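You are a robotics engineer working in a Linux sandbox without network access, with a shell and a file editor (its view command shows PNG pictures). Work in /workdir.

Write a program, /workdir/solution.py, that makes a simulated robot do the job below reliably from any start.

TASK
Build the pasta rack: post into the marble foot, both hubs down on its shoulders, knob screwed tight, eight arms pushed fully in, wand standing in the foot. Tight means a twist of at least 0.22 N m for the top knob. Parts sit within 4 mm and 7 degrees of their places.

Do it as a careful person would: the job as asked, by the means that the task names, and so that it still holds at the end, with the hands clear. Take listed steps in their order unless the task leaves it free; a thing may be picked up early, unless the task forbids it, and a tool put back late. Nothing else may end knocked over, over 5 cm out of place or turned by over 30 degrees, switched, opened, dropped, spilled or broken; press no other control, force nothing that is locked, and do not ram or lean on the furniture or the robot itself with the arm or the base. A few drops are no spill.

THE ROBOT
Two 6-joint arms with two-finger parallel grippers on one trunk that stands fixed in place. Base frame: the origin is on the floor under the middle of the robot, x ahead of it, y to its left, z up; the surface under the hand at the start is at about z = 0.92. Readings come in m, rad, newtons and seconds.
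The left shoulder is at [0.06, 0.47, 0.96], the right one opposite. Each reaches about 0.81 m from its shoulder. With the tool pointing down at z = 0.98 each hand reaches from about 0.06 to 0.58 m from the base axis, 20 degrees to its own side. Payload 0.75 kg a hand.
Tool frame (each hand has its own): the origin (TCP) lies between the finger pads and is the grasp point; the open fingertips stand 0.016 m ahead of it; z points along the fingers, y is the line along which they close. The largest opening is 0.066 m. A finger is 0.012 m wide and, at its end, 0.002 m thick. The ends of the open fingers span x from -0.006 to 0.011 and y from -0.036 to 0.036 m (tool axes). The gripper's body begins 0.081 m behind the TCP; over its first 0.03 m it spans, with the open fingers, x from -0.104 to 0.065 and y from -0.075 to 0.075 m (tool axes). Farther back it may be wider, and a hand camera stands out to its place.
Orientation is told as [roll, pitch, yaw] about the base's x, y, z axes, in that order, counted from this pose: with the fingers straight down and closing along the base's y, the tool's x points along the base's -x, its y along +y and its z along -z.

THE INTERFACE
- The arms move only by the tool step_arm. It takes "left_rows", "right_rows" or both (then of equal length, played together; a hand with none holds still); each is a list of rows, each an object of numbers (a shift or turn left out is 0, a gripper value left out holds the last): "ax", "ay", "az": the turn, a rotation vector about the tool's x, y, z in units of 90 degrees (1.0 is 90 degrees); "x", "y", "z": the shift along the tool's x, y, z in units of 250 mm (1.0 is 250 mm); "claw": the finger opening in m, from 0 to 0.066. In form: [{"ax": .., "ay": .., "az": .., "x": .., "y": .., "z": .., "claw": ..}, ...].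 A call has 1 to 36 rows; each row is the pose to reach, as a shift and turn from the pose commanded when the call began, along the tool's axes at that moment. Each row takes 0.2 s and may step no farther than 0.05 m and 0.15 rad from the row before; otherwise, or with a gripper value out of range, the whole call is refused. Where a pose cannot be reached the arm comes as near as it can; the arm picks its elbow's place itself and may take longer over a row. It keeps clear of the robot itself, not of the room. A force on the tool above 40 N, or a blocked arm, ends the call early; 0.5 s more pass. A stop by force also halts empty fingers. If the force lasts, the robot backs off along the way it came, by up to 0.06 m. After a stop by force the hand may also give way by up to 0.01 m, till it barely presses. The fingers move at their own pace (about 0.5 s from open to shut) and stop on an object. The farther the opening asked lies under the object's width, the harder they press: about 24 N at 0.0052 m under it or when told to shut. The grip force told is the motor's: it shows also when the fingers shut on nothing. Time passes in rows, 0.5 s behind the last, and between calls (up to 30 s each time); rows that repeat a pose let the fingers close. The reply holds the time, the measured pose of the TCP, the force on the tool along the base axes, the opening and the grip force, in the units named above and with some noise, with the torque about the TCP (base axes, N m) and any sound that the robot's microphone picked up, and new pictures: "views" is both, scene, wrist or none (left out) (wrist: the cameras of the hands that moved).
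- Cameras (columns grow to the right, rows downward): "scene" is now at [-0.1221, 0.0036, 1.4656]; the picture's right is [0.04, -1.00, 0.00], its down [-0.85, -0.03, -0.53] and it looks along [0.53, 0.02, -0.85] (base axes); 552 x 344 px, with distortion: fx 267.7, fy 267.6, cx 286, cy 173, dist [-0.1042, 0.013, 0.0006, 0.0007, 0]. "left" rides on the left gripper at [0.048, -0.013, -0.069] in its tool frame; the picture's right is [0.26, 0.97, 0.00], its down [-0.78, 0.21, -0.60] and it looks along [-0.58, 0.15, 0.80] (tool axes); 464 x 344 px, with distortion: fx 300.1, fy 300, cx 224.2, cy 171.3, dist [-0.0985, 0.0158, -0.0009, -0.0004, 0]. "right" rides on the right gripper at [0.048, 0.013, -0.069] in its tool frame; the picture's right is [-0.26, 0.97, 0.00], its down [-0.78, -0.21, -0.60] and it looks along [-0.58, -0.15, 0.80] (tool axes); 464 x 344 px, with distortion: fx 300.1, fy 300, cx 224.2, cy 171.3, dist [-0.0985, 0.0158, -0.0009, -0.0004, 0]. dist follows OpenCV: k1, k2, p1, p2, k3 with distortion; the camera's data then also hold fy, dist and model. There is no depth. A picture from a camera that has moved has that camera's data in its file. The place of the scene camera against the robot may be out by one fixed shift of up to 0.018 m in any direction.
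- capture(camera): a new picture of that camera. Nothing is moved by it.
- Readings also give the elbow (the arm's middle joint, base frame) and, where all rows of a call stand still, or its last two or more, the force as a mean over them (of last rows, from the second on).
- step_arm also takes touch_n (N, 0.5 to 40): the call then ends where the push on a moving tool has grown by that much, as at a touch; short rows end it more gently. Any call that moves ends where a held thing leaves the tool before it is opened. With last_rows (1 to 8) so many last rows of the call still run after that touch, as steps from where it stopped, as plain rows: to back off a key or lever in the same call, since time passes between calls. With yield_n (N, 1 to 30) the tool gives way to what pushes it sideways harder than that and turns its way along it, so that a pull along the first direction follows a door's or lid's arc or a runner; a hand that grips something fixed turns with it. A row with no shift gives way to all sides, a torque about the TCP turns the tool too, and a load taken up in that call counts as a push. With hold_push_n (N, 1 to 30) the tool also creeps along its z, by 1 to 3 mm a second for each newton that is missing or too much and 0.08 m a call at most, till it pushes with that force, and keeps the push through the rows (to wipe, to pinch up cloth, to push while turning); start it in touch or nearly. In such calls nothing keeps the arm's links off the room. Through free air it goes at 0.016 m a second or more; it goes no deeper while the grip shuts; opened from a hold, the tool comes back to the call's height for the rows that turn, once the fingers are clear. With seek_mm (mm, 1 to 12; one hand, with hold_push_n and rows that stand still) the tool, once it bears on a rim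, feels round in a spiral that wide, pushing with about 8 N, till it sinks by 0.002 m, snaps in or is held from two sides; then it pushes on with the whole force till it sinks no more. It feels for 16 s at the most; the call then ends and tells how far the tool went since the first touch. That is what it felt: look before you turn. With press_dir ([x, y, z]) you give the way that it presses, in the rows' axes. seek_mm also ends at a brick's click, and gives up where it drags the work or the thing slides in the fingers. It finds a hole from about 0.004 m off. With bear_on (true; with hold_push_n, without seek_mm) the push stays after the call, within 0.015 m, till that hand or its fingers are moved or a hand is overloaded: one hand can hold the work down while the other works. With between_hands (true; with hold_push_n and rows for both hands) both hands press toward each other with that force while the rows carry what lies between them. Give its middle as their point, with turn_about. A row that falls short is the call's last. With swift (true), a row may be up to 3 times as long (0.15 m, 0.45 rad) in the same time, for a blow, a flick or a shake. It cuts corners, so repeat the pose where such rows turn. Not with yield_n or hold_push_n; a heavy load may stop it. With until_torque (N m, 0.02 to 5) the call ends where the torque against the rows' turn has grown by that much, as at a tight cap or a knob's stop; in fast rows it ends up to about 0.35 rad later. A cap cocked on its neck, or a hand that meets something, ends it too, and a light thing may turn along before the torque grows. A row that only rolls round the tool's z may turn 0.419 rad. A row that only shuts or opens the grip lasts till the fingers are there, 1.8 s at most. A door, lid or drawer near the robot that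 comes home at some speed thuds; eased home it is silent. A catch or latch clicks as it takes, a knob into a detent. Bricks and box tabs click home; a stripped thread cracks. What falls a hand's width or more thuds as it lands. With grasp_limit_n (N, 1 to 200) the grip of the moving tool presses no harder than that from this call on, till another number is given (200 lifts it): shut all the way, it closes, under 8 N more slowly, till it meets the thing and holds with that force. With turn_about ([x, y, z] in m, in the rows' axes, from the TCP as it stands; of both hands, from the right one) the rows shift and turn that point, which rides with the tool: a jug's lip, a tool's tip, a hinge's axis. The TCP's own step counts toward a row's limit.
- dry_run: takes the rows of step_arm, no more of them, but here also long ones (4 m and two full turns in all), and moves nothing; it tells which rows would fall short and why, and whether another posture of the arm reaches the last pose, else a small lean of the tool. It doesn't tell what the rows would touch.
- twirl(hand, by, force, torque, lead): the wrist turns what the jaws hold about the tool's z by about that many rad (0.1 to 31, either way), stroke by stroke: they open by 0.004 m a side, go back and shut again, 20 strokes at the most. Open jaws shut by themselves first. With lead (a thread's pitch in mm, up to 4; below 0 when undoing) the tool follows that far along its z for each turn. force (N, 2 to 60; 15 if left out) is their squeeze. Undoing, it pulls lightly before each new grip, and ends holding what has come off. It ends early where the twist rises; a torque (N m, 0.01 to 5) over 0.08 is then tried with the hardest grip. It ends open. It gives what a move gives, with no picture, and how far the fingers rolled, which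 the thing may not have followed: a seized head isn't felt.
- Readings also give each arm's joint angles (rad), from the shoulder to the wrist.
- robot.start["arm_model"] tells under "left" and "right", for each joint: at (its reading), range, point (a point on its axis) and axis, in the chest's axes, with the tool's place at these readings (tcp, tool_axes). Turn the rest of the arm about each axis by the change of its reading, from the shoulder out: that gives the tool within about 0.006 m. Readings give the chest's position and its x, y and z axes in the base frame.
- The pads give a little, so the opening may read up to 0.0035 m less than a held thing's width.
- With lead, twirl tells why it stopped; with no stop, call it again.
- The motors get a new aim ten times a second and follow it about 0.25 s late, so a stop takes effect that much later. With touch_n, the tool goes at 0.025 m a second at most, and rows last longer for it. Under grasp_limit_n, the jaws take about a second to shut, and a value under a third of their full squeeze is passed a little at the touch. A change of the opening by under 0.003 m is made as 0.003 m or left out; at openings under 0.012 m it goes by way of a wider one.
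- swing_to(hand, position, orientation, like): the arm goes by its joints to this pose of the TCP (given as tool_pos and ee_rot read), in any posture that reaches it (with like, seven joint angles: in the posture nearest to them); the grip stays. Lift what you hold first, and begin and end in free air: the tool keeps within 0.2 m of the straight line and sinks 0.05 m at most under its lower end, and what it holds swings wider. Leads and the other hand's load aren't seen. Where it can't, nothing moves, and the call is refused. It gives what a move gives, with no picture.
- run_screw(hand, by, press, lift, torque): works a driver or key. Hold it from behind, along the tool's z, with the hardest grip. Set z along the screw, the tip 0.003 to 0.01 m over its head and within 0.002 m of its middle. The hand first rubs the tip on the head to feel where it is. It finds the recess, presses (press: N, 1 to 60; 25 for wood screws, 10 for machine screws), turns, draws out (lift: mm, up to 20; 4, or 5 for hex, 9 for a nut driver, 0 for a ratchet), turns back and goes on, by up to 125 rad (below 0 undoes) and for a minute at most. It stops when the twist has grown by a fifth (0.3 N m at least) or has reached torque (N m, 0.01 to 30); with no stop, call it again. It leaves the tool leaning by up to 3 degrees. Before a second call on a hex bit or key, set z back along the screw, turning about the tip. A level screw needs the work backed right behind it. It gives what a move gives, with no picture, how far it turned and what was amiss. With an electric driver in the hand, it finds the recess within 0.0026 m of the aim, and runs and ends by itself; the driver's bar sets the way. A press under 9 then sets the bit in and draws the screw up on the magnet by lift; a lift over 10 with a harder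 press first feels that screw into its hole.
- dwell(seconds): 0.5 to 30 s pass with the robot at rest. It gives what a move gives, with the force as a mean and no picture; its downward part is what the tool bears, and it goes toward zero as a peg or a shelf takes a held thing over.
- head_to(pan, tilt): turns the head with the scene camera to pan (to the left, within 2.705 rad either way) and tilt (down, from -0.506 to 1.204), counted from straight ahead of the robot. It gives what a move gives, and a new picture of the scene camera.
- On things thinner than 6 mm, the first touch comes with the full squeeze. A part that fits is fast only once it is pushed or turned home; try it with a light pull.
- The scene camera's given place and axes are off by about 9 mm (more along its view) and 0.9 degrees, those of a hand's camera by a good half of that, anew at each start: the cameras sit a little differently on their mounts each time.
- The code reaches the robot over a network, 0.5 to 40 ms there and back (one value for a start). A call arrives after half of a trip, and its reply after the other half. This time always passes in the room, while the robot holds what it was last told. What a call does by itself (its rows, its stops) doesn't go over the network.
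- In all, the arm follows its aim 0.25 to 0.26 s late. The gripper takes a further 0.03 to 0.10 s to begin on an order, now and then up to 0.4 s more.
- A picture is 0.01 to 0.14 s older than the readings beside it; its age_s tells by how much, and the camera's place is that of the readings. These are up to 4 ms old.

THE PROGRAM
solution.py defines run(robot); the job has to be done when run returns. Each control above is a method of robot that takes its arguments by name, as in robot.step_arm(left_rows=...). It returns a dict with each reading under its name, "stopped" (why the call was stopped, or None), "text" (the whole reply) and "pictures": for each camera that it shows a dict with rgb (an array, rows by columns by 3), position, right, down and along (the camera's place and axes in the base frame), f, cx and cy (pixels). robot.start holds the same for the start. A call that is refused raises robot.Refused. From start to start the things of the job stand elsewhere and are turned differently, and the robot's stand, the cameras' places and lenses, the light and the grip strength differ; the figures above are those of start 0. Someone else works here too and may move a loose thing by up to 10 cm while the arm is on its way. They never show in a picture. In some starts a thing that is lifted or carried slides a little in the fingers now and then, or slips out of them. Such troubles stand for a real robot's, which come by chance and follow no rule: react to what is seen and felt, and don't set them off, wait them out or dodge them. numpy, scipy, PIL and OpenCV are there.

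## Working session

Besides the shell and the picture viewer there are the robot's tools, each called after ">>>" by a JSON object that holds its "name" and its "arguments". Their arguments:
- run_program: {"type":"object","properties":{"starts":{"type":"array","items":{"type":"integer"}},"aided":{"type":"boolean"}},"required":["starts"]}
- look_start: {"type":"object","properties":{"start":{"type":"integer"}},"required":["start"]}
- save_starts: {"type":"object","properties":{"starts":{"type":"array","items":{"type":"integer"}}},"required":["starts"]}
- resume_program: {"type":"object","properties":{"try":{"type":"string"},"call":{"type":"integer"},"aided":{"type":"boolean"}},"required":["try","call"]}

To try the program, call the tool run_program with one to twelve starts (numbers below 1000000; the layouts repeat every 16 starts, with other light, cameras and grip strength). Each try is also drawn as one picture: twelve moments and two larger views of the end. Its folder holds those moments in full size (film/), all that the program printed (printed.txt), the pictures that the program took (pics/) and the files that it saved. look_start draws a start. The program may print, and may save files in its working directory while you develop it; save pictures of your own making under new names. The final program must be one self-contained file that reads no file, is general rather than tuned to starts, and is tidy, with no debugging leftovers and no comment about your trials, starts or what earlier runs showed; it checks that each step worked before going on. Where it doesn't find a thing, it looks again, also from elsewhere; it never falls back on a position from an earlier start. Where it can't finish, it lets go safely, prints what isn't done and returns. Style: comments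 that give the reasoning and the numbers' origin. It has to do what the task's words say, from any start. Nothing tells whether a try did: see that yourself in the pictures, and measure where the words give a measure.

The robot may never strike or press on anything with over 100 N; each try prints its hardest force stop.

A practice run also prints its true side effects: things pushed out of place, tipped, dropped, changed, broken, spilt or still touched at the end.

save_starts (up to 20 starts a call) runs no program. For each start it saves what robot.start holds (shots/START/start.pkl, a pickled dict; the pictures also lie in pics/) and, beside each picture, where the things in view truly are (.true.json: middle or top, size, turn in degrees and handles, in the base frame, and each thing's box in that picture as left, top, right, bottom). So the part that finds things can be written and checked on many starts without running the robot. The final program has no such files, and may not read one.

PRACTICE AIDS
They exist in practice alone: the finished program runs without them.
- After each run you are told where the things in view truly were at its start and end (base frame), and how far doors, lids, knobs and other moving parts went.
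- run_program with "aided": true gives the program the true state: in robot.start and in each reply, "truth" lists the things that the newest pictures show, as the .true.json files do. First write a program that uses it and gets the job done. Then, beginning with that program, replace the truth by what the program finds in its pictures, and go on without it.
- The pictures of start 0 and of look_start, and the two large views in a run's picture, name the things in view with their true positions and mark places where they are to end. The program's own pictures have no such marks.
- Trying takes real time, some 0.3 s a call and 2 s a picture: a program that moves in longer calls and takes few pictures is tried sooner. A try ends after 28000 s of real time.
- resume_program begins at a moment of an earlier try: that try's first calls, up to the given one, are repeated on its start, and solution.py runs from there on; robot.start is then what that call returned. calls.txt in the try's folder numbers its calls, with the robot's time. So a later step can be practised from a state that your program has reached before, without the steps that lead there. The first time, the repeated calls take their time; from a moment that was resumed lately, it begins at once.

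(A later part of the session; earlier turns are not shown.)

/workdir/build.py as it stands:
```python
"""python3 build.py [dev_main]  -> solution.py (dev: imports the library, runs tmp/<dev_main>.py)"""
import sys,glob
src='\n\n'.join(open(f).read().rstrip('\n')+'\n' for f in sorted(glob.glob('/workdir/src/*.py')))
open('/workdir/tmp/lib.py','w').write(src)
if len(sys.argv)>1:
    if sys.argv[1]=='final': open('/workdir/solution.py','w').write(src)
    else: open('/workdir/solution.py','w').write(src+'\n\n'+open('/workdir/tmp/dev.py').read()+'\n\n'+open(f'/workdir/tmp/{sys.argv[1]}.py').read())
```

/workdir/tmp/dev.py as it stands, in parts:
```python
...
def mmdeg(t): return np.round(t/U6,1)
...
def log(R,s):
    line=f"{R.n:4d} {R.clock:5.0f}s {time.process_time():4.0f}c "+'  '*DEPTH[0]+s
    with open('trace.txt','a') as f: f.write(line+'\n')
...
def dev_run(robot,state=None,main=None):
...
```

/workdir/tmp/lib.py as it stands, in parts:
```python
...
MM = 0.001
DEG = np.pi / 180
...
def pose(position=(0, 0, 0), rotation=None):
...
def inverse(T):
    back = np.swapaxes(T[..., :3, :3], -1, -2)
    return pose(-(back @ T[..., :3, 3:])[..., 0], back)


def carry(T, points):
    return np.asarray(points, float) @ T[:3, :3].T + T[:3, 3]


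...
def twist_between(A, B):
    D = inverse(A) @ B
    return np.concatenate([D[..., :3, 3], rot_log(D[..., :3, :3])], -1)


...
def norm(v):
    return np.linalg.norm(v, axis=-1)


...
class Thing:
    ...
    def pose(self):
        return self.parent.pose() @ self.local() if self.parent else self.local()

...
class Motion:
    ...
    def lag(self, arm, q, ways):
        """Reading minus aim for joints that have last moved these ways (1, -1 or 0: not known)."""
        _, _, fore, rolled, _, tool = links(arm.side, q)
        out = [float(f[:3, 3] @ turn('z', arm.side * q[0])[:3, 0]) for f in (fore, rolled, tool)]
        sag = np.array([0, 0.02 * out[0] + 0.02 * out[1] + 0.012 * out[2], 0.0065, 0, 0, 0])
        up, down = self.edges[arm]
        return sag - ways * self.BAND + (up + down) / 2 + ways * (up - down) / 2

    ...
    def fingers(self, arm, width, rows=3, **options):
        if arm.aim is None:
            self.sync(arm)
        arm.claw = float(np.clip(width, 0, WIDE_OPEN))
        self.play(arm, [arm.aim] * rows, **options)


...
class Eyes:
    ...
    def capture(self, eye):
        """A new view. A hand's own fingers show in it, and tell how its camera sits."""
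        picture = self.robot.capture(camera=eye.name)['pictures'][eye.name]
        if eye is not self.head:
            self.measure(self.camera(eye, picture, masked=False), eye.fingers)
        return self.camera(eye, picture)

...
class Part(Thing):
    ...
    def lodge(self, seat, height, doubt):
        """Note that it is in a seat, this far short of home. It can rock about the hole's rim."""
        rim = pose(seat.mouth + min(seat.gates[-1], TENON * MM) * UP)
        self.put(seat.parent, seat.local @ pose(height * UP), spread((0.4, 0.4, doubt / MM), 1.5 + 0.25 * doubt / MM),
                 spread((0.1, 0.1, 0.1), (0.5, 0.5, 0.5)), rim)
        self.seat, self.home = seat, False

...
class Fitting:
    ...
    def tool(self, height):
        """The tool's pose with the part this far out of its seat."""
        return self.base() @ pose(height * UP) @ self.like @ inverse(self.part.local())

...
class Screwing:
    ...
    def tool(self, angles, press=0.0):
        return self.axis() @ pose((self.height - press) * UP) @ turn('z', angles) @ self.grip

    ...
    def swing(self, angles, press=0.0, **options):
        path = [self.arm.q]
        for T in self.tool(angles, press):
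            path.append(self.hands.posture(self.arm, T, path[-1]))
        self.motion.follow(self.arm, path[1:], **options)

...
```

View /workdir/tmp/a.png

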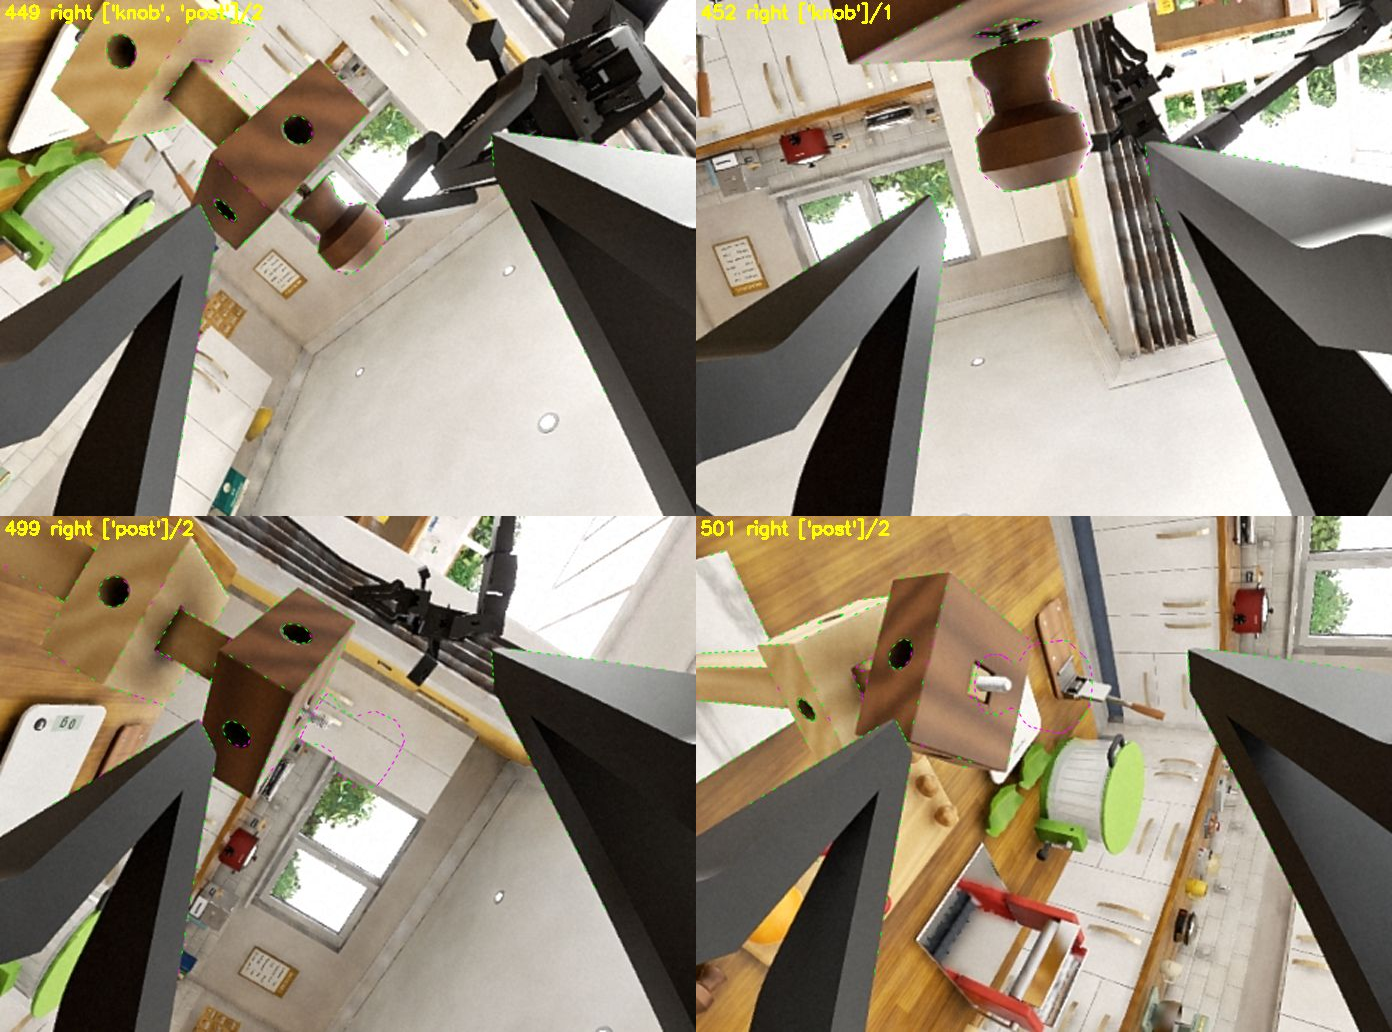

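```bash
cd /workdir && grep -l "not on the knob" runs/*/printed.txt runs/*/trace.txt 2>/dev/null; echo; grep -l "knob held" runs/*/printed.txt | wc -l; grep -n "THREAD" src/*.py | head; sed -n 1,169p src/h_parts.py; ls runs/036_start98/state*
```

```text
runs/023_start13/printed.txt
runs/036_start98/printed.txt
runs/023_start13/trace.txt
runs/036_start98/trace.txt

111
src/b_shapes.py:99:THREAD = 6      # the knob slides down the stud till it is this far over the hub; then the thread begins
src/h_parts.py:158:            self.knob: Seat(self.post, at(0, 0, SHOULDERS[1] + HUB_TOP + THREAD), [7 * MM], np.zeros(3)),
src/k_screwing.py:32:        q = np.array([arm.solve(shifted(tools, height * UP)) for height in (-(THREAD + 2) * MM, 2 * MM)])
src/k_screwing.py:78:        self.height = max(self.height - self.PITCH * index * self.STEP / (2 * np.pi), -THREAD * MM)
src/k_screwing.py:93:        for _ in range(int(1.5 * THREAD * MM / self.PITCH * 2 * np.pi / np.ptp(self.angles)) + 4):
src/l_job.py:192:        kit.knob.lodge(kit.knob.seat, -THREAD * MM, 2 * MM)
src/l_job.py:193:        if not self.sits(kit.knob, -THREAD * MM):
# ---------------------------------------------------------------------------------------------
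# The parts: how each lies, how it can be gripped, which of its poses look alike, where it belongs.
# ---------------------------------------------------------------------------------------------

# Tool poses in the part's frame, what each costs, the part's width there, the opening to come with,
# and by how much the fingers then feel on till something stops them.
Grips = namedtuple('Grips', 'poses costs width opening press', defaults=[0.0])
# A part goes in along its seat's -z, its mouth first. Gates: how far above the seat it meets a hole.
Seat = namedtuple('Seat', 'parent local gates mouth')
FLIP = turn('x', np.pi)


def grips(width, opening, choices):
    """Choices: (a point between the pads in mm, how far that is ahead of the TCP, the fingers'
    direction, the line of closing, the cost). Each is taken with the hand either way round."""
    poses = [pose(np.array(point) * MM - ahead * MM * unit(along), axes_along(along, way * np.cross(closing, along)))
             for point, ahead, along, closing, _ in choices for way in (1, -1)]
    return Grips(np.array(poses), np.repeat([choice[-1] for choice in choices], 2), width * MM, opening * MM)


def by_the_tips(grips_, press):
    """The same grips with the middle of the fingertips, which is 4.5 mm off the tool's axis, on their points."""
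    return grips_._replace(poses=grips_.poses @ pose((-4.5 * MM, 0, 0)), press=press * MM)


def slanted(degrees):
    """A direction in the x-z plane that is this far from straight down."""
    return np.array([np.sin(degrees * DEG), 0, -np.cos(degrees * DEG)])


class Part(Thing):
    def __init__(self, belief, name, shape, stuff, tilts, alike=spins(1), grips_=(), middle=0):
        """Tilts: the angles (degrees) from upright at which it can lie, the usual one first."""
        super().__init__(belief, name, shape)
        self.stuff, self.alike, self.grips, self.middle = stuff, alike, grips_, middle * MM * UP
        lying = [turn('y', tilt * DEG) @ pose(-self.middle) for tilt in tilts]
        self.restings = [shifted(T, (TABLE - shape.corners(T)[..., 2].min()) * UP) for T in lying]
        self.home = False       # whether it was seen to be fully in its seat

    def centre(self):
        return carry(self.pose(), self.middle)

    def lies_as_usual(self):
        """Whether it is on the bare table, on its usual side."""
        return self.known and self.parent is None and (abs(self.pose() - self.restings[0])[2, 2:] < (0.1, 6 * MM)).all()

    def offset(self):
        """Its pose against its seat, as a twist."""
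        return twist_between(self.seat.local, self.local())

    def lay(self, T, knocks, askew=0):
        """Note that it lies at T, where it can only shift and turn level. Askew: by how many mm it
        may be propped up on something."""
        level, size = pose(self.middle, T[:3, :3].T), max(self.shape.halves.max(), 0.02)
        play = spread((1, 1, 0.002), (0.002, 0.002, 0.06 / size))
        propped = spread((0, 0, askew), (0.04 * askew / size, 0.04 * askew / size, 0))
        self.put(None, T, norm(np.c_[play * knocks, propped, spread(0.15, 0.1)]), play, level)
        self.home, self.askew = False, askew > 0

    def flatten(self):
        """Seen within 6 mm of lying flat on the table, it does: pictures tell its height and tilt no better."""
        T, flats = self.pose(), np.concatenate([resting @ self.alike for resting in self.restings])
        flat = flats[(flats[:, 2, :3] @ T[2, :3]).argmax()]
        flat = pose(self.centre() * [1, 1, 0]) @ turn('z', heading((T @ inverse(flat))[:3, 0])) @ flat
        if norm(self.shape.corners(flat) - self.shape.corners(T)).max() < 6 * MM:
            self.lay(flat, 2, 1)

    def lodge(self, seat, height, doubt):
        """Note that it is in a seat, this far short of home. It can rock about the hole's rim."""
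        rim = pose(seat.mouth + min(seat.gates[-1], TENON * MM) * UP)
        self.put(seat.parent, seat.local @ pose(height * UP), spread((0.4, 0.4, doubt / MM), 1.5 + 0.25 * doubt / MM),
                 spread((0.1, 0.1, 0.1), (0.5, 0.5, 0.5)), rim)
        self.seat, self.home = seat, False

    def clasp(self, arm, local):
        """Note that it is held. The pads centre and square it; it can still slide along them and swing between them."""
        self.put(arm, local, spread((0.7, 0.2, 0.7), (0.5, 1.2, 0.5)), spread((1, 0.1, 1), (0.25, 2, 0.25)), inverse(local))
        self.home = False

    def drop(self):
        """Note that it has fallen out of a hand; it is first looked for right below."""
        self.lay(shifted(self.restings[0], self.centre() * [1, 1, 0]), 1)
        self.sought = True


def make_post(belief):
    # It balances 140 mm above the tenon's end.
    choices = [((-2, 0, z), 4, slanted(a), (0, 1, 0), abs(z - 130) / 150) for z in (105, 130, 155) for a in range(45, 136, 15)]
    return Part(belief, 'post', post_shape(), 'pale', [90], spins(4), [grips(26, 44, choices)], 164)


def make_hub(belief, stuff, hole, keep_off):
    """Lying flat, it can only be taken across its sides, with 1 mm to spare for each finger. But the
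    post's top is too far away for fingers that point down, so it goes on held by its rim, keep_off
    mm clear of its middle."""
    sides = [((x, 0, 4), 3, slanted(a), (0, 1, 0), 1 + a / 150) for x in (-14, 0) for a in (0, 15, 30, 45)]
    rims = [(-(keep_off + more) * turn('z', a * DEG)[:3, 0], 16, turn('z', a * DEG)[:3, 0], UP, abs(a) / 300)
            for a, more in ((0, 0), (20, 3), (-20, 3), (45, 6))]
    return Part(belief, stuff + ' hub', hub_shape(hole), stuff, [0, 90], np.concatenate([spins(4), spins(4) @ FLIP]),
                [grips(HUB, 66, sides), grips(HUB_TOP, 42, rims)])


def make_knob(belief):
    """The post's top is mostly only reached with fingers 65 degrees or more from straight down, at which
    the hand would hit the table. So it is first stood on the foot, which takes 45 degrees."""
    choices = [((0, 0, 27), 4, slanted(a), (0, 1, 0), max(45 - a, 0) / 40) for a in (0, 15, 30, 45, 58, 66, 74, 81, 90)]
    choices += [((0, 0, 25), 8, slanted(a), (0, 1, 0), 0.5) for a in (135, 160, 180)]      # if it stands on its head
    return Part(belief, 'knob', knob_shape(), 'dark', [0, 73, 126, 180], spins(24), [grips(32, 50, choices)], 19)


# A stick on the bare table leaves no room for such grips. The fingertips stop 2 mm short of its
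# middle and then go on till they bear on the table.
FINGERTIPS = by_the_tips(grips(10, 22, [((0, 0, z), 18, slanted(a), (0, 1, 0), abs(z) / 150 + abs(90 - a) / 100)
                                        for z in (-50, -25, 0, 25, 45) for a in (50, 70, 90, 110, 130)]), 10)


def make_rod(belief, name):
    choices = [((0, 0, z), 5, slanted(a), (0, 1, 0), 0) for z in (-52, -18, 0, 18, 52) for a in (30, 45, 60, 75, 90)]
    return Part(belief, name, rod_shape(), 'pale', [90], np.concatenate([spins(16), spins(16) @ FLIP]),
                [grips(10, 22, choices), FINGERTIPS])


# For setting a seated rod straight, from any side; the farther out, the less an error turns it.
# The steps are small, for the other rods leave only narrow ways to one that points away from the robot.
PINCHES = grips(10, 28, [((0, 0, z), ahead, slanted(a), (0, 1, 0), (55 - z) / 80 + abs(90 - a) / 200 + ahead / 25)
                         for z in (5, 30, 55) for ahead in (5, 10) for a in range(20, 151, 10)])


def make_wand(belief):
    choices = [((0, 0, z), 5, slanted(a), (0, 1, 0), 0) for z in (-45, -10, 8, 26) for a in range(45, 136, 15)]
    return Part(belief, 'wand', wand_shape(), 'red', [90], spins(16), [grips(10, 22, choices), FINGERTIPS])


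class Kit:
    """All the parts. The task's "arms" are called rods here, to tell them from the robot's."""

    def __init__(self, belief):
        self.foot = Part(belief, 'foot', foot_shape(), 'marble', [0])
        self.rest = Part(belief, 'rest', rest_shape(), None, [0])
        self.post, self.knob, self.wand = make_post(belief), make_knob(belief), make_wand(belief)
        self.pale, self.dark = make_hub(belief, 'pale', 21, 17), make_hub(belief, 'dark', 14.2, 14)
        self.rods = [make_rod(belief, f'rod {k + 1}') for k in range(8)]
        self.parts = [self.foot, self.post, self.rest, self.wand, *self.rods, self.pale, self.dark, self.knob]
        # Nine notches, 33 mm apart; the wand lies in the last, by its shaft.
        self.notches = pose([(0, 33 * (4 - k) * MM, 20.7 * MM) for k in range(9)]) @ turn('y', np.pi / 2)
        for part, notch in zip(self.rods + [self.wand], self.notches):
            part.put(self.rest, notch @ pose(-8 * MM * UP * (part is self.wand)), spread((0.3, 0.4, 1.5), 0.3), spread((0.2, 0.3, 1), 0.2))

        def at(x, y, z):
            return pose(np.array([x, y, z]) * MM)
        under_hub, sunk = -HUB_TOP / 2 * MM * UP, 28
        self.seats = {
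            self.post: Seat(self.foot, at(0, 0, FOOT_TOP - TENON), [TENON * MM], np.zeros(3)),
            self.pale: Seat(self.post, at(0, 0, SHOULDERS[0] + HUB_TOP / 2),
                            [(z - SHOULDERS[0]) * MM for z in (STUD_TIP, POST_TOP, SHOULDERS[1])], under_hub),
            self.dark: Seat(self.post, at(0, 0, SHOULDERS[1] + HUB_TOP / 2) @ turn('z', 45 * DEG),
                            [(z - SHOULDERS[1]) * MM for z in (STUD_TIP, POST_TOP)], under_hub),
            self.knob: Seat(self.post, at(0, 0, SHOULDERS[1] + HUB_TOP + THREAD), [7 * MM], np.zeros(3)),
            self.wand: Seat(self.foot, at(*WAND_HOLE, FOOT_TOP - sunk + WAND / 2), [sunk * MM], -WAND / 2 * MM * UP)}
        self.holes = [Seat(hub, T @ at((HUB + ROD) / 2 - 19.3, 0, 0) @ turn('y', np.pi / 2), [19.3 * MM], -ROD / 2 * MM * UP)
                      for hub in (self.pale, self.dark) for T in spins(4)]

    def perches(self, part):
        """Where a part can be gripped from lower down than on the table: (on what, its poses there)."""
        if part is self.knob and self.foot.known:
            return self.foot, self.foot.pose() @ spins(24) @ pose((0.055, 0, FOOT_TOP * MM))
        if part in self.rods + [self.wand] and self.rest.known:
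            return self.rest, self.rest.pose() @ np.concatenate([self.notches, self.notches @ FLIP]) @ pose(-8 * MM * UP * (part is self.wand))
        return None, np.zeros((0, 4, 4))
runs/036_start98/state_0033.pkl
runs/036_start98/state_0060.pkl
runs/036_start98/state_0119.pkl
runs/036_start98/state_0154.pkl
runs/036_start98/state_0174.pkl
runs/036_start98/state_0193.pkl
runs/036_start98/state_0297.pkl
runs/036_start98/state_0381.pkl
runs/036_start98/state_0496.pkl
runs/036_start98/state_0535.pkl
runs/036_start98/state_0569.pkl
runs/036_start98/state_0589.pkl
runs/036_start98/state_0604.pkl
runs/036_start98/state_0635.pkl
runs/036_start98/state_0650.pkl
runs/036_start98/state_0700.pkl
runs/036_start98/state_0715.pkl
runs/036_start98/state_0729.pkl
```

```bash
cd /workdir && python3 - <<'E'
import json
for l in open('runs/036_start98/truth.jsonl'):
    n,t=json.loads(l)
    if 400<n<505: print(n,[x for x in t if x[0] in('top knob','dark hub')])
E
ls tmp/*.py | tr '\n' ' '; sed -n 1,60p src/b_shapes.py
```

```text
402 [['dark hub', [0.429, -0.032, 1.227], -143.0, 0], ['top knob', [0.372, -0.027, 0.974], 105.0, 0]]
404 [['dark hub', [0.429, -0.032, 1.227], -143.0, 0], ['top knob', [0.372, -0.027, 0.974], 105.0, 0]]
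413 [['dark hub', [0.429, -0.032, 1.227], -143.0, 0], ['top knob', [0.43, -0.029, 1.291], 60.0, 1]]
415 [['dark hub', [0.429, -0.032, 1.227], -143.0, 0], ['top knob', [0.43, -0.029, 1.293], 60.0, 1]]
417 [['dark hub', [0.429, -0.032, 1.227], -143.0, 0], ['top knob', [0.431, -0.029, 1.293], 60.0, 1]]
422 [['dark hub', [0.429, -0.032, 1.227], -143.0, 0], ['top knob', [0.43, -0.031, 1.279], 60.0, 1]]
424 [['dark hub', [0.429, -0.032, 1.227], -143.0, 0], ['top knob', [0.429, -0.031, 1.28], 60.0, 1]]
439 [['dark hub', [0.429, -0.031, 1.227], -143.0, 0], ['top knob', [0.429, -0.031, 1.267], 61.0, 0]]
444 [['dark hub', [0.429, -0.03, 1.227], -143.0, 0], ['top knob', [0.428, -0.03, 1.267], 62.0, 0]]
449 [['dark hub', [0.43, -0.031, 1.227], -143.0, 0], ['top knob', [0.43, -0.031, 1.267], 62.0, 0]]
452 [['dark hub', [0.43, -0.031, 1.227], -143.0, 0], ['top knob', [0.43, -0.031, 1.267], 62.0, 0]]
499 [['dark hub', [0.43, -0.032, 1.227], -142.0, 0], ['top knob', [0.653, -0.199, 0.935], -159.0, 73]]
501 [['dark hub', [0.43, -0.032, 1.227], -142.0, 0], ['top knob', [0.653, -0.199, 0.935], -159.0, 73]]
503 [['dark hub', [0.43, -0.032, 1.227], -142.0, 0], ['top knob', [0.653, -0.199, 0.935], -159.0, 73]]
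tmp/a.py tmp/a_math.py tmp/b2.py tmp/bundle.py tmp/dev.py tmp/e1.py tmp/e2.py tmp/e3.py tmp/e9.py tmp/ed.py tmp/em.py tmp/em2.py tmp/em3.py tmp/end30.py tmp/end32.py tmp/endx.py tmp/fin.py tmp/fin2.py tmp/fin3.py tmp/fing.py tmp/full.py tmp/g1.py tmp/geo.py tmp/gs.py tmp/inj.py tmp/inj2.py tmp/kin.py tmp/kp.py tmp/lastpics.py tmp/lib.py tmp/lib_023.py tmp/m1.py tmp/m2.py tmp/m3.py tmp/m4.py tmp/mock.py tmp/mv.py tmp/o1.py tmp/o10.py tmp/o2.py tmp/o3.py tmp/o4.py tmp/o5.py tmp/o6.py tmp/o7.py tmp/o8.py tmp/o9.py tmp/o_take.py tmp/off.py tmp/p1.py tmp/p10.py tmp/p2.py tmp/p3.py tmp/p4.py tmp/p5.py tmp/p6.py tmp/p7.py tmp/p8.py tmp/p9.py tmp/plot.py tmp/q1.py tmp/q2.py tmp/q3.py tmp/q4.py tmp/q5.py tmp/r1.py tmp/sheet.py tmp/slide.py tmp/solution_030.py tmp/solution_032.py tmp/st.py tmp/tl.py tmp/ts.py tmp/v1.py tmp/v2.py tmp/v3.py tmp/vis0.py tmp/w1.py tmp/w2.py tmp/x1.py tmp/x2.py tmp/x3.py tmp/x4.py # ---------------------------------------------------------------------------------------------
# Shapes. All sizes are in mm here and were measured in close pictures of the parts.
# ---------------------------------------------------------------------------------------------

class Shape:
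    """Edges for the cameras to look for, and boxes for what it hides or may bump into."""

    def __init__(self, girth=1000):
        self.girth = girth * MM          # its smallest width, by which a camera tells its distance
        self.points, self.tangents = np.zeros((0, 3)), np.zeros((0, 3))
        self.boxes, self.halves, self.rounds = np.zeros((0, 4, 4)), np.zeros((0, 3)), np.zeros(0, bool)
        self.profile = self.sides = None

    def edge(self, points, tangents):
        self.points = np.vstack([self.points, points * MM])
        self.tangents = np.vstack([self.tangents, np.broadcast_to(unit(tangents), points.shape)])

    def line(self, a, b, count):
        a, b = np.array(a, float), np.array(b, float)
        self.edge(a + (0.05 + 0.9 * (np.arange(count)[:, None] + 0.5) / count) * (b - a), b - a)

    def square(self, width, z, count, yaw=0.0):
        corners = carry(turn('z', yaw), [(x * width / 2, y * width / 2, z) for x, y in CORNERS])
        for i in range(4):
            self.line(corners[i - 1], corners[i], count)

    def ring(self, T, radius, count):
        around = turn('z', np.arange(count) * 2 * np.pi / count)
        self.edge(carry(T, radius * around[:, :3, 0]), around[:, :3, 1] @ T[:3, :3].T)

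    def box(self, low, high, yaw=0.0, round_=False):
        low, high = np.array(low) * MM, np.array(high) * MM
        self.boxes = np.concatenate([self.boxes, [turn('z', yaw) @ pose((low + high) / 2)]])
        self.halves, self.rounds = np.vstack([self.halves, (high - low) / 2]), np.r_[self.rounds, round_]
        return self

    def drum(self, radius, z0, z1):
        return self.box((-radius, -radius, z0), (radius, radius, z1), round_=True)

    def block(self, width, z0, z1, across, along, rims, yaw=0.0):
        for z in rims:
            self.square(width, z, across, yaw)
        for x, y in CORNERS:
            ends = [(x * width / 2, y * width / 2, z) for z in (z0, z1)]
            self.line(*carry(turn('z', yaw), ends), along)
        self.box((-width / 2, -width / 2, z0), (width / 2, width / 2, z1), yaw)

    def lathe(self, profile, spacing, around):
        """A turned shape from (radius, z) corners, of which only the outline is looked for."""
        self.profile, sides = np.array(profile) * MM, []
        for (r0, z0), (r1, z1) in zip(profile, profile[1:]):
            count = int((z1 - z0) / spacing + 0.7)
            for t in (np.arange(count) + 0.5) / max(count, 1):
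                sides.append(((r0 + t * (r1 - r0)) * MM, (z0 + t * (z1 - z0)) * MM, (r1 - r0) / (z1 - z0)))
        self.sides = np.array(sides)
        for radius, z in profile:
            self.ring(pose(z * UP), radius, around)
        return self

    def corners(self, T):
```

```bash
cd /workdir && grep -n -B22 -A6 "stroke !! the fingers shut" runs/023_start13/trace.txt | cut -c1-220 | head -70; sed -n 95,112p src/b_shapes.py; cat tmp/full.py; cat tmp/o_take.py | head -30
```

```text
257- 418   700s   55c   tighten 
258- 422   715s   56c     look right [knob] 9 -> [knob] 
259- 422   715s   56c          fingers:0.89/66/1 knob:0.70/43/4 knob*3:0.70/43/2 knob*9:0.70/43/0 | knob off [-3 -2  0]
260- 467   770s   56c     stroke [..] -> [100.0m None] n25 right
261- 479   791s   56c     stroke [..] -> [80.0m None] n25 right
262- 491   812s   56c     stroke [..] -> [90.0m None] n25 right
263- 503   834s   56c     stroke [..] -> [60.0m None] n25 right
264- 515   854s   56c     stroke [..] -> [60.0m None] n25 right
265- 527   875s   56c     stroke [..] -> [70.0m None] n25 right
266- 539   896s   56c     stroke [..] -> [110.0m None] n25 right
267- 551   918s   56c     stroke [..] -> [80.0m None] n25 right
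268- 563   939s   56c     stroke [..] -> [90.0m None] n25 right
269- 575   960s   56c     stroke [..] -> [90.0m None] n25 right
270- 587   982s   56c     stroke [..] -> [80.0m None] n25 right
271- 599  1003s   57c     stroke [..] -> [100.0m None] n25 right
272- 611  1024s   57c     stroke [..] -> [90.0m None] n25 right
273- 623  1046s   57c     stroke [..] -> [110.0m None] n25 right
274- 635  1068s   57c     stroke [..] -> [80.0m None] n25 right
275- 647  1089s   57c     stroke [..] -> [80.0m None] n25 right
276- 659  1110s   57c     stroke [..] -> [90.0m None] n25 right
277- 671  1131s   57c     stroke [..] -> [80.0m None] n25 right
278- 683  1153s   57c     stroke [..] -> [110.0m None] n25 right
279: 684  1155s   57c     stroke !! the fingers shut to 27 mm, not on the knob
280- 684  1155s   57c   tighten !! the fingers shut to 27 mm, not on the knob
281- 684  1155s   57c fit !! the fingers shut to 27 mm, not on the knob
282- 684  1155s   57c PRINT Setback: the fingers shut to 27 mm, not on the knob.
283- 687  1160s   57c backed off right gap -2
284- 687  1160s   57c fit knob @post:-38
285- 690  1164s   58c       look right [knob post] 3 -> [knob post] 
CORNERS = ((1, 1), (-1, 1), (-1, -1), (1, -1))
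FOOT_TOP, TENON, SHOULDERS, POST_TOP, STUD_TIP = 35, 28, (220, 285), 314, 328
WAND_HOLE = (52, -52)
HUB, HUB_TOP, ROD, WAND, KNOB_TOP = 64, 30, 140, 165, 38
THREAD = 6      # the knob slides down the stud till it is this far over the hub; then the thread begins


def foot_shape():
    shape = Shape(150)
    shape.block(150, 0, FOOT_TOP, 14, 3, (0, FOOT_TOP))
    shape.square(19, FOOT_TOP, 4)
    shape.ring(pose(WAND_HOLE + (FOOT_TOP,)), 5.4, 10)
    return shape


def post_shape():
    """From the tenon's end up. The last square step is turned by 45 degrees."""
    shape = Shape(26)
def run(robot):
    dev_run(robot)
import sys,pickle,glob
exec(open('/workdir/tmp/lib.py').read()); exec(open('/workdir/tmp/dev.py').read())
class Fake:
    class Refused(Exception): pass
    start=pickle.load(open('/workdir/shots/0/start.pkl','rb')); n=0; clock=0; truth=[]
def load(path):
    J=Job(Fake()); load_state(J,path,True); return J
if __name__=='__main__':
  for run,st in (('81','0062'),('83','0090'),('89','0059'),('83','0062'),('80',None)):
    f=f'runs/035_start{run}/state_{st}.pkl' if st else sorted(glob.glob(f'runs/035_start{run}/state_0*.pkl'))[1]
    J=load(f); H=J.hands; p=H.kit.post; T=p.pose()
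    print(run,'centre',np.round(p.centre(),4),'row z',np.round(T[2,:3],3),'picks',len(H.picks(p)),len(H.picks(p,False)),'sd',mmdeg(np.sqrt(np.diag(H.belief.cov[p.slot,p.slot]))))
    p.flatten(); T=p.pose(); print('   flat',p.centre().round(4).tolist(),T[2,:3].round(3).tolist(),len(H.picks(p)))
```

```bash
cd /workdir && cat > tmp/k1.py <<'E'
def main(R,J):
    H=J.hands; M=H.motion; K=J.kit; arm=H.arms[1]
    for a in H.arms: a.aim=a.q-M.lag(a,a.q,np.zeros(6))
    def show(tag):
        r=R.capture(camera='right'); t=[(x['centre'],x.get('yaw'),x.get('tilt')) for x in R.truth if x['name'] in('top knob','dark hub')]
        if not t:
            R.capture(camera='scene'); t=[(x['centre'],x.get('yaw'),x.get('tilt')) for x in R.truth if x['name'] in('top knob','dark hub')]
        at=carry(inverse(K.knob.seat.parent.pose()@K.knob.seat.local),arm.pose()[:3,3])/MM
        print(tag,t,f'w{arm.width*1e3:.1f}',np.round(at,1)); log(R,f'{tag} {t} w{arm.width*1e3:.1f} F{arm.force} M{arm.moment} tcp in seat {at}')
    log(R,R.start['text'][:900])
    show('at resume')
    K.knob.lodge(K.knob.seat,0,2*MM)
    S=Screwing(H); log(R,f'{S.arm.name} {len(S.angles)} {S.angles[0]/DEG} grip {np.round(S.grip,3).tolist()}')
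    d=[norm(twist_between(arm.pose(),T)) for T in S.tool(S.angles)]; i=int(np.argmin(d)); log(R,f'index {i} miss {mmdeg(twist_between(arm.pose(),S.tool(S.angles[i])))}')
    M.fingers(arm,0.048); show('open')
    for k in range(i-2,-1,-2):
        S.swing(S.angles[k:k+1]); show(f'back {k}')
    R.head_to(pan=0.0,tilt=0.3)
def run(robot):
    dev_run(robot,state='/workdir/runs/036_start98/state_0496.pkl',main=main)
E
python3 build.py k1 && grep -n "state=" tmp/*.py | head -5
```

```text
tmp/dev.py:73:    H.belief.mean,H.belief.cov=st['mean'],st['cov']; H.robot.n=st['n']; H.eyes.lenses=st['lenses']; H.headroom=st['headroom']; H.random.bit_generator.state=st['rng']
tmp/dev.py:184:def dev_run(robot,state=None,main=None):
tmp/inj.py:4:    ot=M.travel; state={'on':False}
tmp/inj2.py:4:    ot=M.travel; state={'on':False}
tmp/k1.py:20:    dev_run(robot,state='/workdir/runs/036_start98/state_0496.pkl',main=main)
```

```bash
cd /workdir && grep -n "dev_run(robot," tmp/*.py | cut -c1-200
```

```text
tmp/dev.py:184:def dev_run(robot,state=None,main=None):
tmp/inj.py:32:    dev_run(robot,main=main)
tmp/inj2.py:40:    dev_run(robot,main=main)
tmp/k1.py:20:    dev_run(robot,state='/workdir/runs/036_start98/state_0496.pkl',main=main)
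tmp/r1.py:23:    dev_run(robot,'/workdir/runs/026_start71/state_1222.pkl',main)
tmp/slide.py:39:    dev_run(robot,main=main)
```

>>> {"name": "resume_program", "arguments": {"try": "036_start98", "call": 490, "aided": true}}

```text
start 98: the program ran to its end; ended at 902 s after 28 calls; force stops 0; side effects: none; picture: runs/037_start98/film.png
truly, at the start (base frame, m): marble foot middle [0.43, -0.031, 0.937], turned -97.0 degrees; rack post middle [0.34, 0.305, 0.933], turned 91.0 degrees; pale hub middle [0.534, 0.288, 0.935], turned 118.0 degrees; dark hub middle [0.453, 0.123, 0.935], turned -26.0 degrees; rack arm middle [0.44, -0.158, 0.941], turned 5.0 degrees; rack arm middle [0.443, -0.191, 0.941], turned 5.0 degrees; rack arm middle [0.445, -0.224, 0.941], turned 5.0 degrees; rack arm middle [0.448, -0.257, 0.941], turned 5.0 degrees; rack arm middle [0.451, -0.29, 0.941], turned 5.0 degrees; rack arm middle [0.453, -0.323, 0.941], turned 5.0 degrees; rack arm middle [0.456, -0.356, 0.941], turned 5.0 degrees; rack arm middle [0.459, -0.388, 0.941], turned 5.0 degrees; red wand middle [0.454, -0.422, 0.941], turned -85.0 degrees; top knob middle [0.4, 0.45, 0.939], turned -165.0 degrees; notched rest middle [0.451, -0.291, 0.93], turned -85.0 degrees; water jug middle [0.67, -0.32, 1.0], turned -90.0 degrees
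truly, at the end (base frame, m): marble foot middle [0.43, -0.031, 0.937], turned -97.0 degrees; rack post middle [0.429, -0.031, 1.091], turned 83.0 degrees; pale hub middle [0.429, -0.031, 1.162], turned -97.0 degrees; dark hub middle [0.429, -0.031, 1.227], turned -142.0 degrees; rack arm middle [0.44, -0.158, 0.941], turned 5.0 degrees; rack arm middle [0.443, -0.191, 0.941], turned 5.0 degrees; rack arm middle [0.445, -0.224, 0.941], turned 5.0 degrees; rack arm middle [0.448, -0.257, 0.941], turned 5.0 degrees; rack arm middle [0.451, -0.29, 0.941], turned 5.0 degrees; rack arm middle [0.453, -0.323, 0.941], turned 5.0 degrees; rack arm middle [0.456, -0.356, 0.941], turned 5.0 degrees; rack arm middle [0.459, -0.388, 0.941], turned 5.0 degrees; red wand middle [0.454, -0.422, 0.941], turned -85.0 degrees; top knob middle [0.934, -0.217, 0.935], turned 8.0 degrees; pasta dough middle [0.65, 0.05, 0.952], turned -90.0 degrees; orange half middle [0.65, -0.11, 0.951], turned -168.0 degrees
at resume [([0.424, -0.031, 1.227], -143.0, 1), ([0.428, -0.032, 1.274], -33.0, 2)] w30.0 [ 1.3 -4.9 33. ]
open [([0.429, -0.031, 1.227], -142.0, 0), ([0.791, -0.24, 0.945], 39.0, 144)] w48.1 [-1.2 -6.4 29.6]
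back 22 [([0.429, -0.031, 1.227], -142.0, 0), ([0.934, -0.217, 0.935], 8.0, 75)] w48.1 [-7.  -2.7 14.1]
back 20 [([0.429, -0.031, 1.227], -142.0, 0), ([0.934, -0.217, 0.935], 8.0, 75)] w48.1 [-2.8 -3.4 23.4]
back 18 [([0.429, -0.031, 1.227], -142.0, 0), ([0.934, -0.217, 0.935], 8.0, 75)] w48.1 [-0.4 -3.2 27.5]
back 16 [([0.429, -0.031, 1.227], -142.0, 0), ([0.934, -0.217, 0.935], 8.0, 75)] w48.1 [ 1.  -3.3 25.4]
back 14 [([0.429, -0.031, 1.227], -142.0, 0), ([0.934, -0.217, 0.935], 8.0, 75)] w48.1 [ 3.5 -1.1 24.8]
back 12 [([0.429, -0.031, 1.227], -142.0, 0), ([0.934, -0.217, 0.935], 8.0, 75)] w48.1 [ 3.8 -0.4 26.9]
back 10 [([0.429, -0.031, 1.227], -142.0, 0), ([0.934, -0.217, 0.935], 8.0, 75)] w48.1 [ 5.8  0.4 29.8]
back 8 [([0.429, -0.031, 1.227], -142.0, 0), ([0.934, -0.217, 0.935], 8.0, 75)] w48.1 [ 4.7  1.6 28.6]
back 6 [([0.429, -0.031, 1.227], -142.0, 0), ([0.934, -0.217, 0.935], 8.0, 75)] w48.1 [ 6.   1.7 28.4]
back 4 [([0.429, -0.031, 1.227], -142.0, 0), ([0.934, -0.217, 0.935], 8.0, 75)] w48.1 [ 5.8  2.6 27.7]
back 2 [([0.429, -0.031, 1.227], -142.0, 0), ([0.934, -0.217, 0.935], 8.0, 75)] w48.1 [ 4.6  1.9 27.7]
back 0 [([0.43, -0.031, 1.227], -142.0, 2), ([0.934, -0.217, 0.935], 8.0, 75)] w48.1 [ 5.2  3.  31.6]
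calls 524 pictures 14 sim 902s cpu 1s wall 1015s
```

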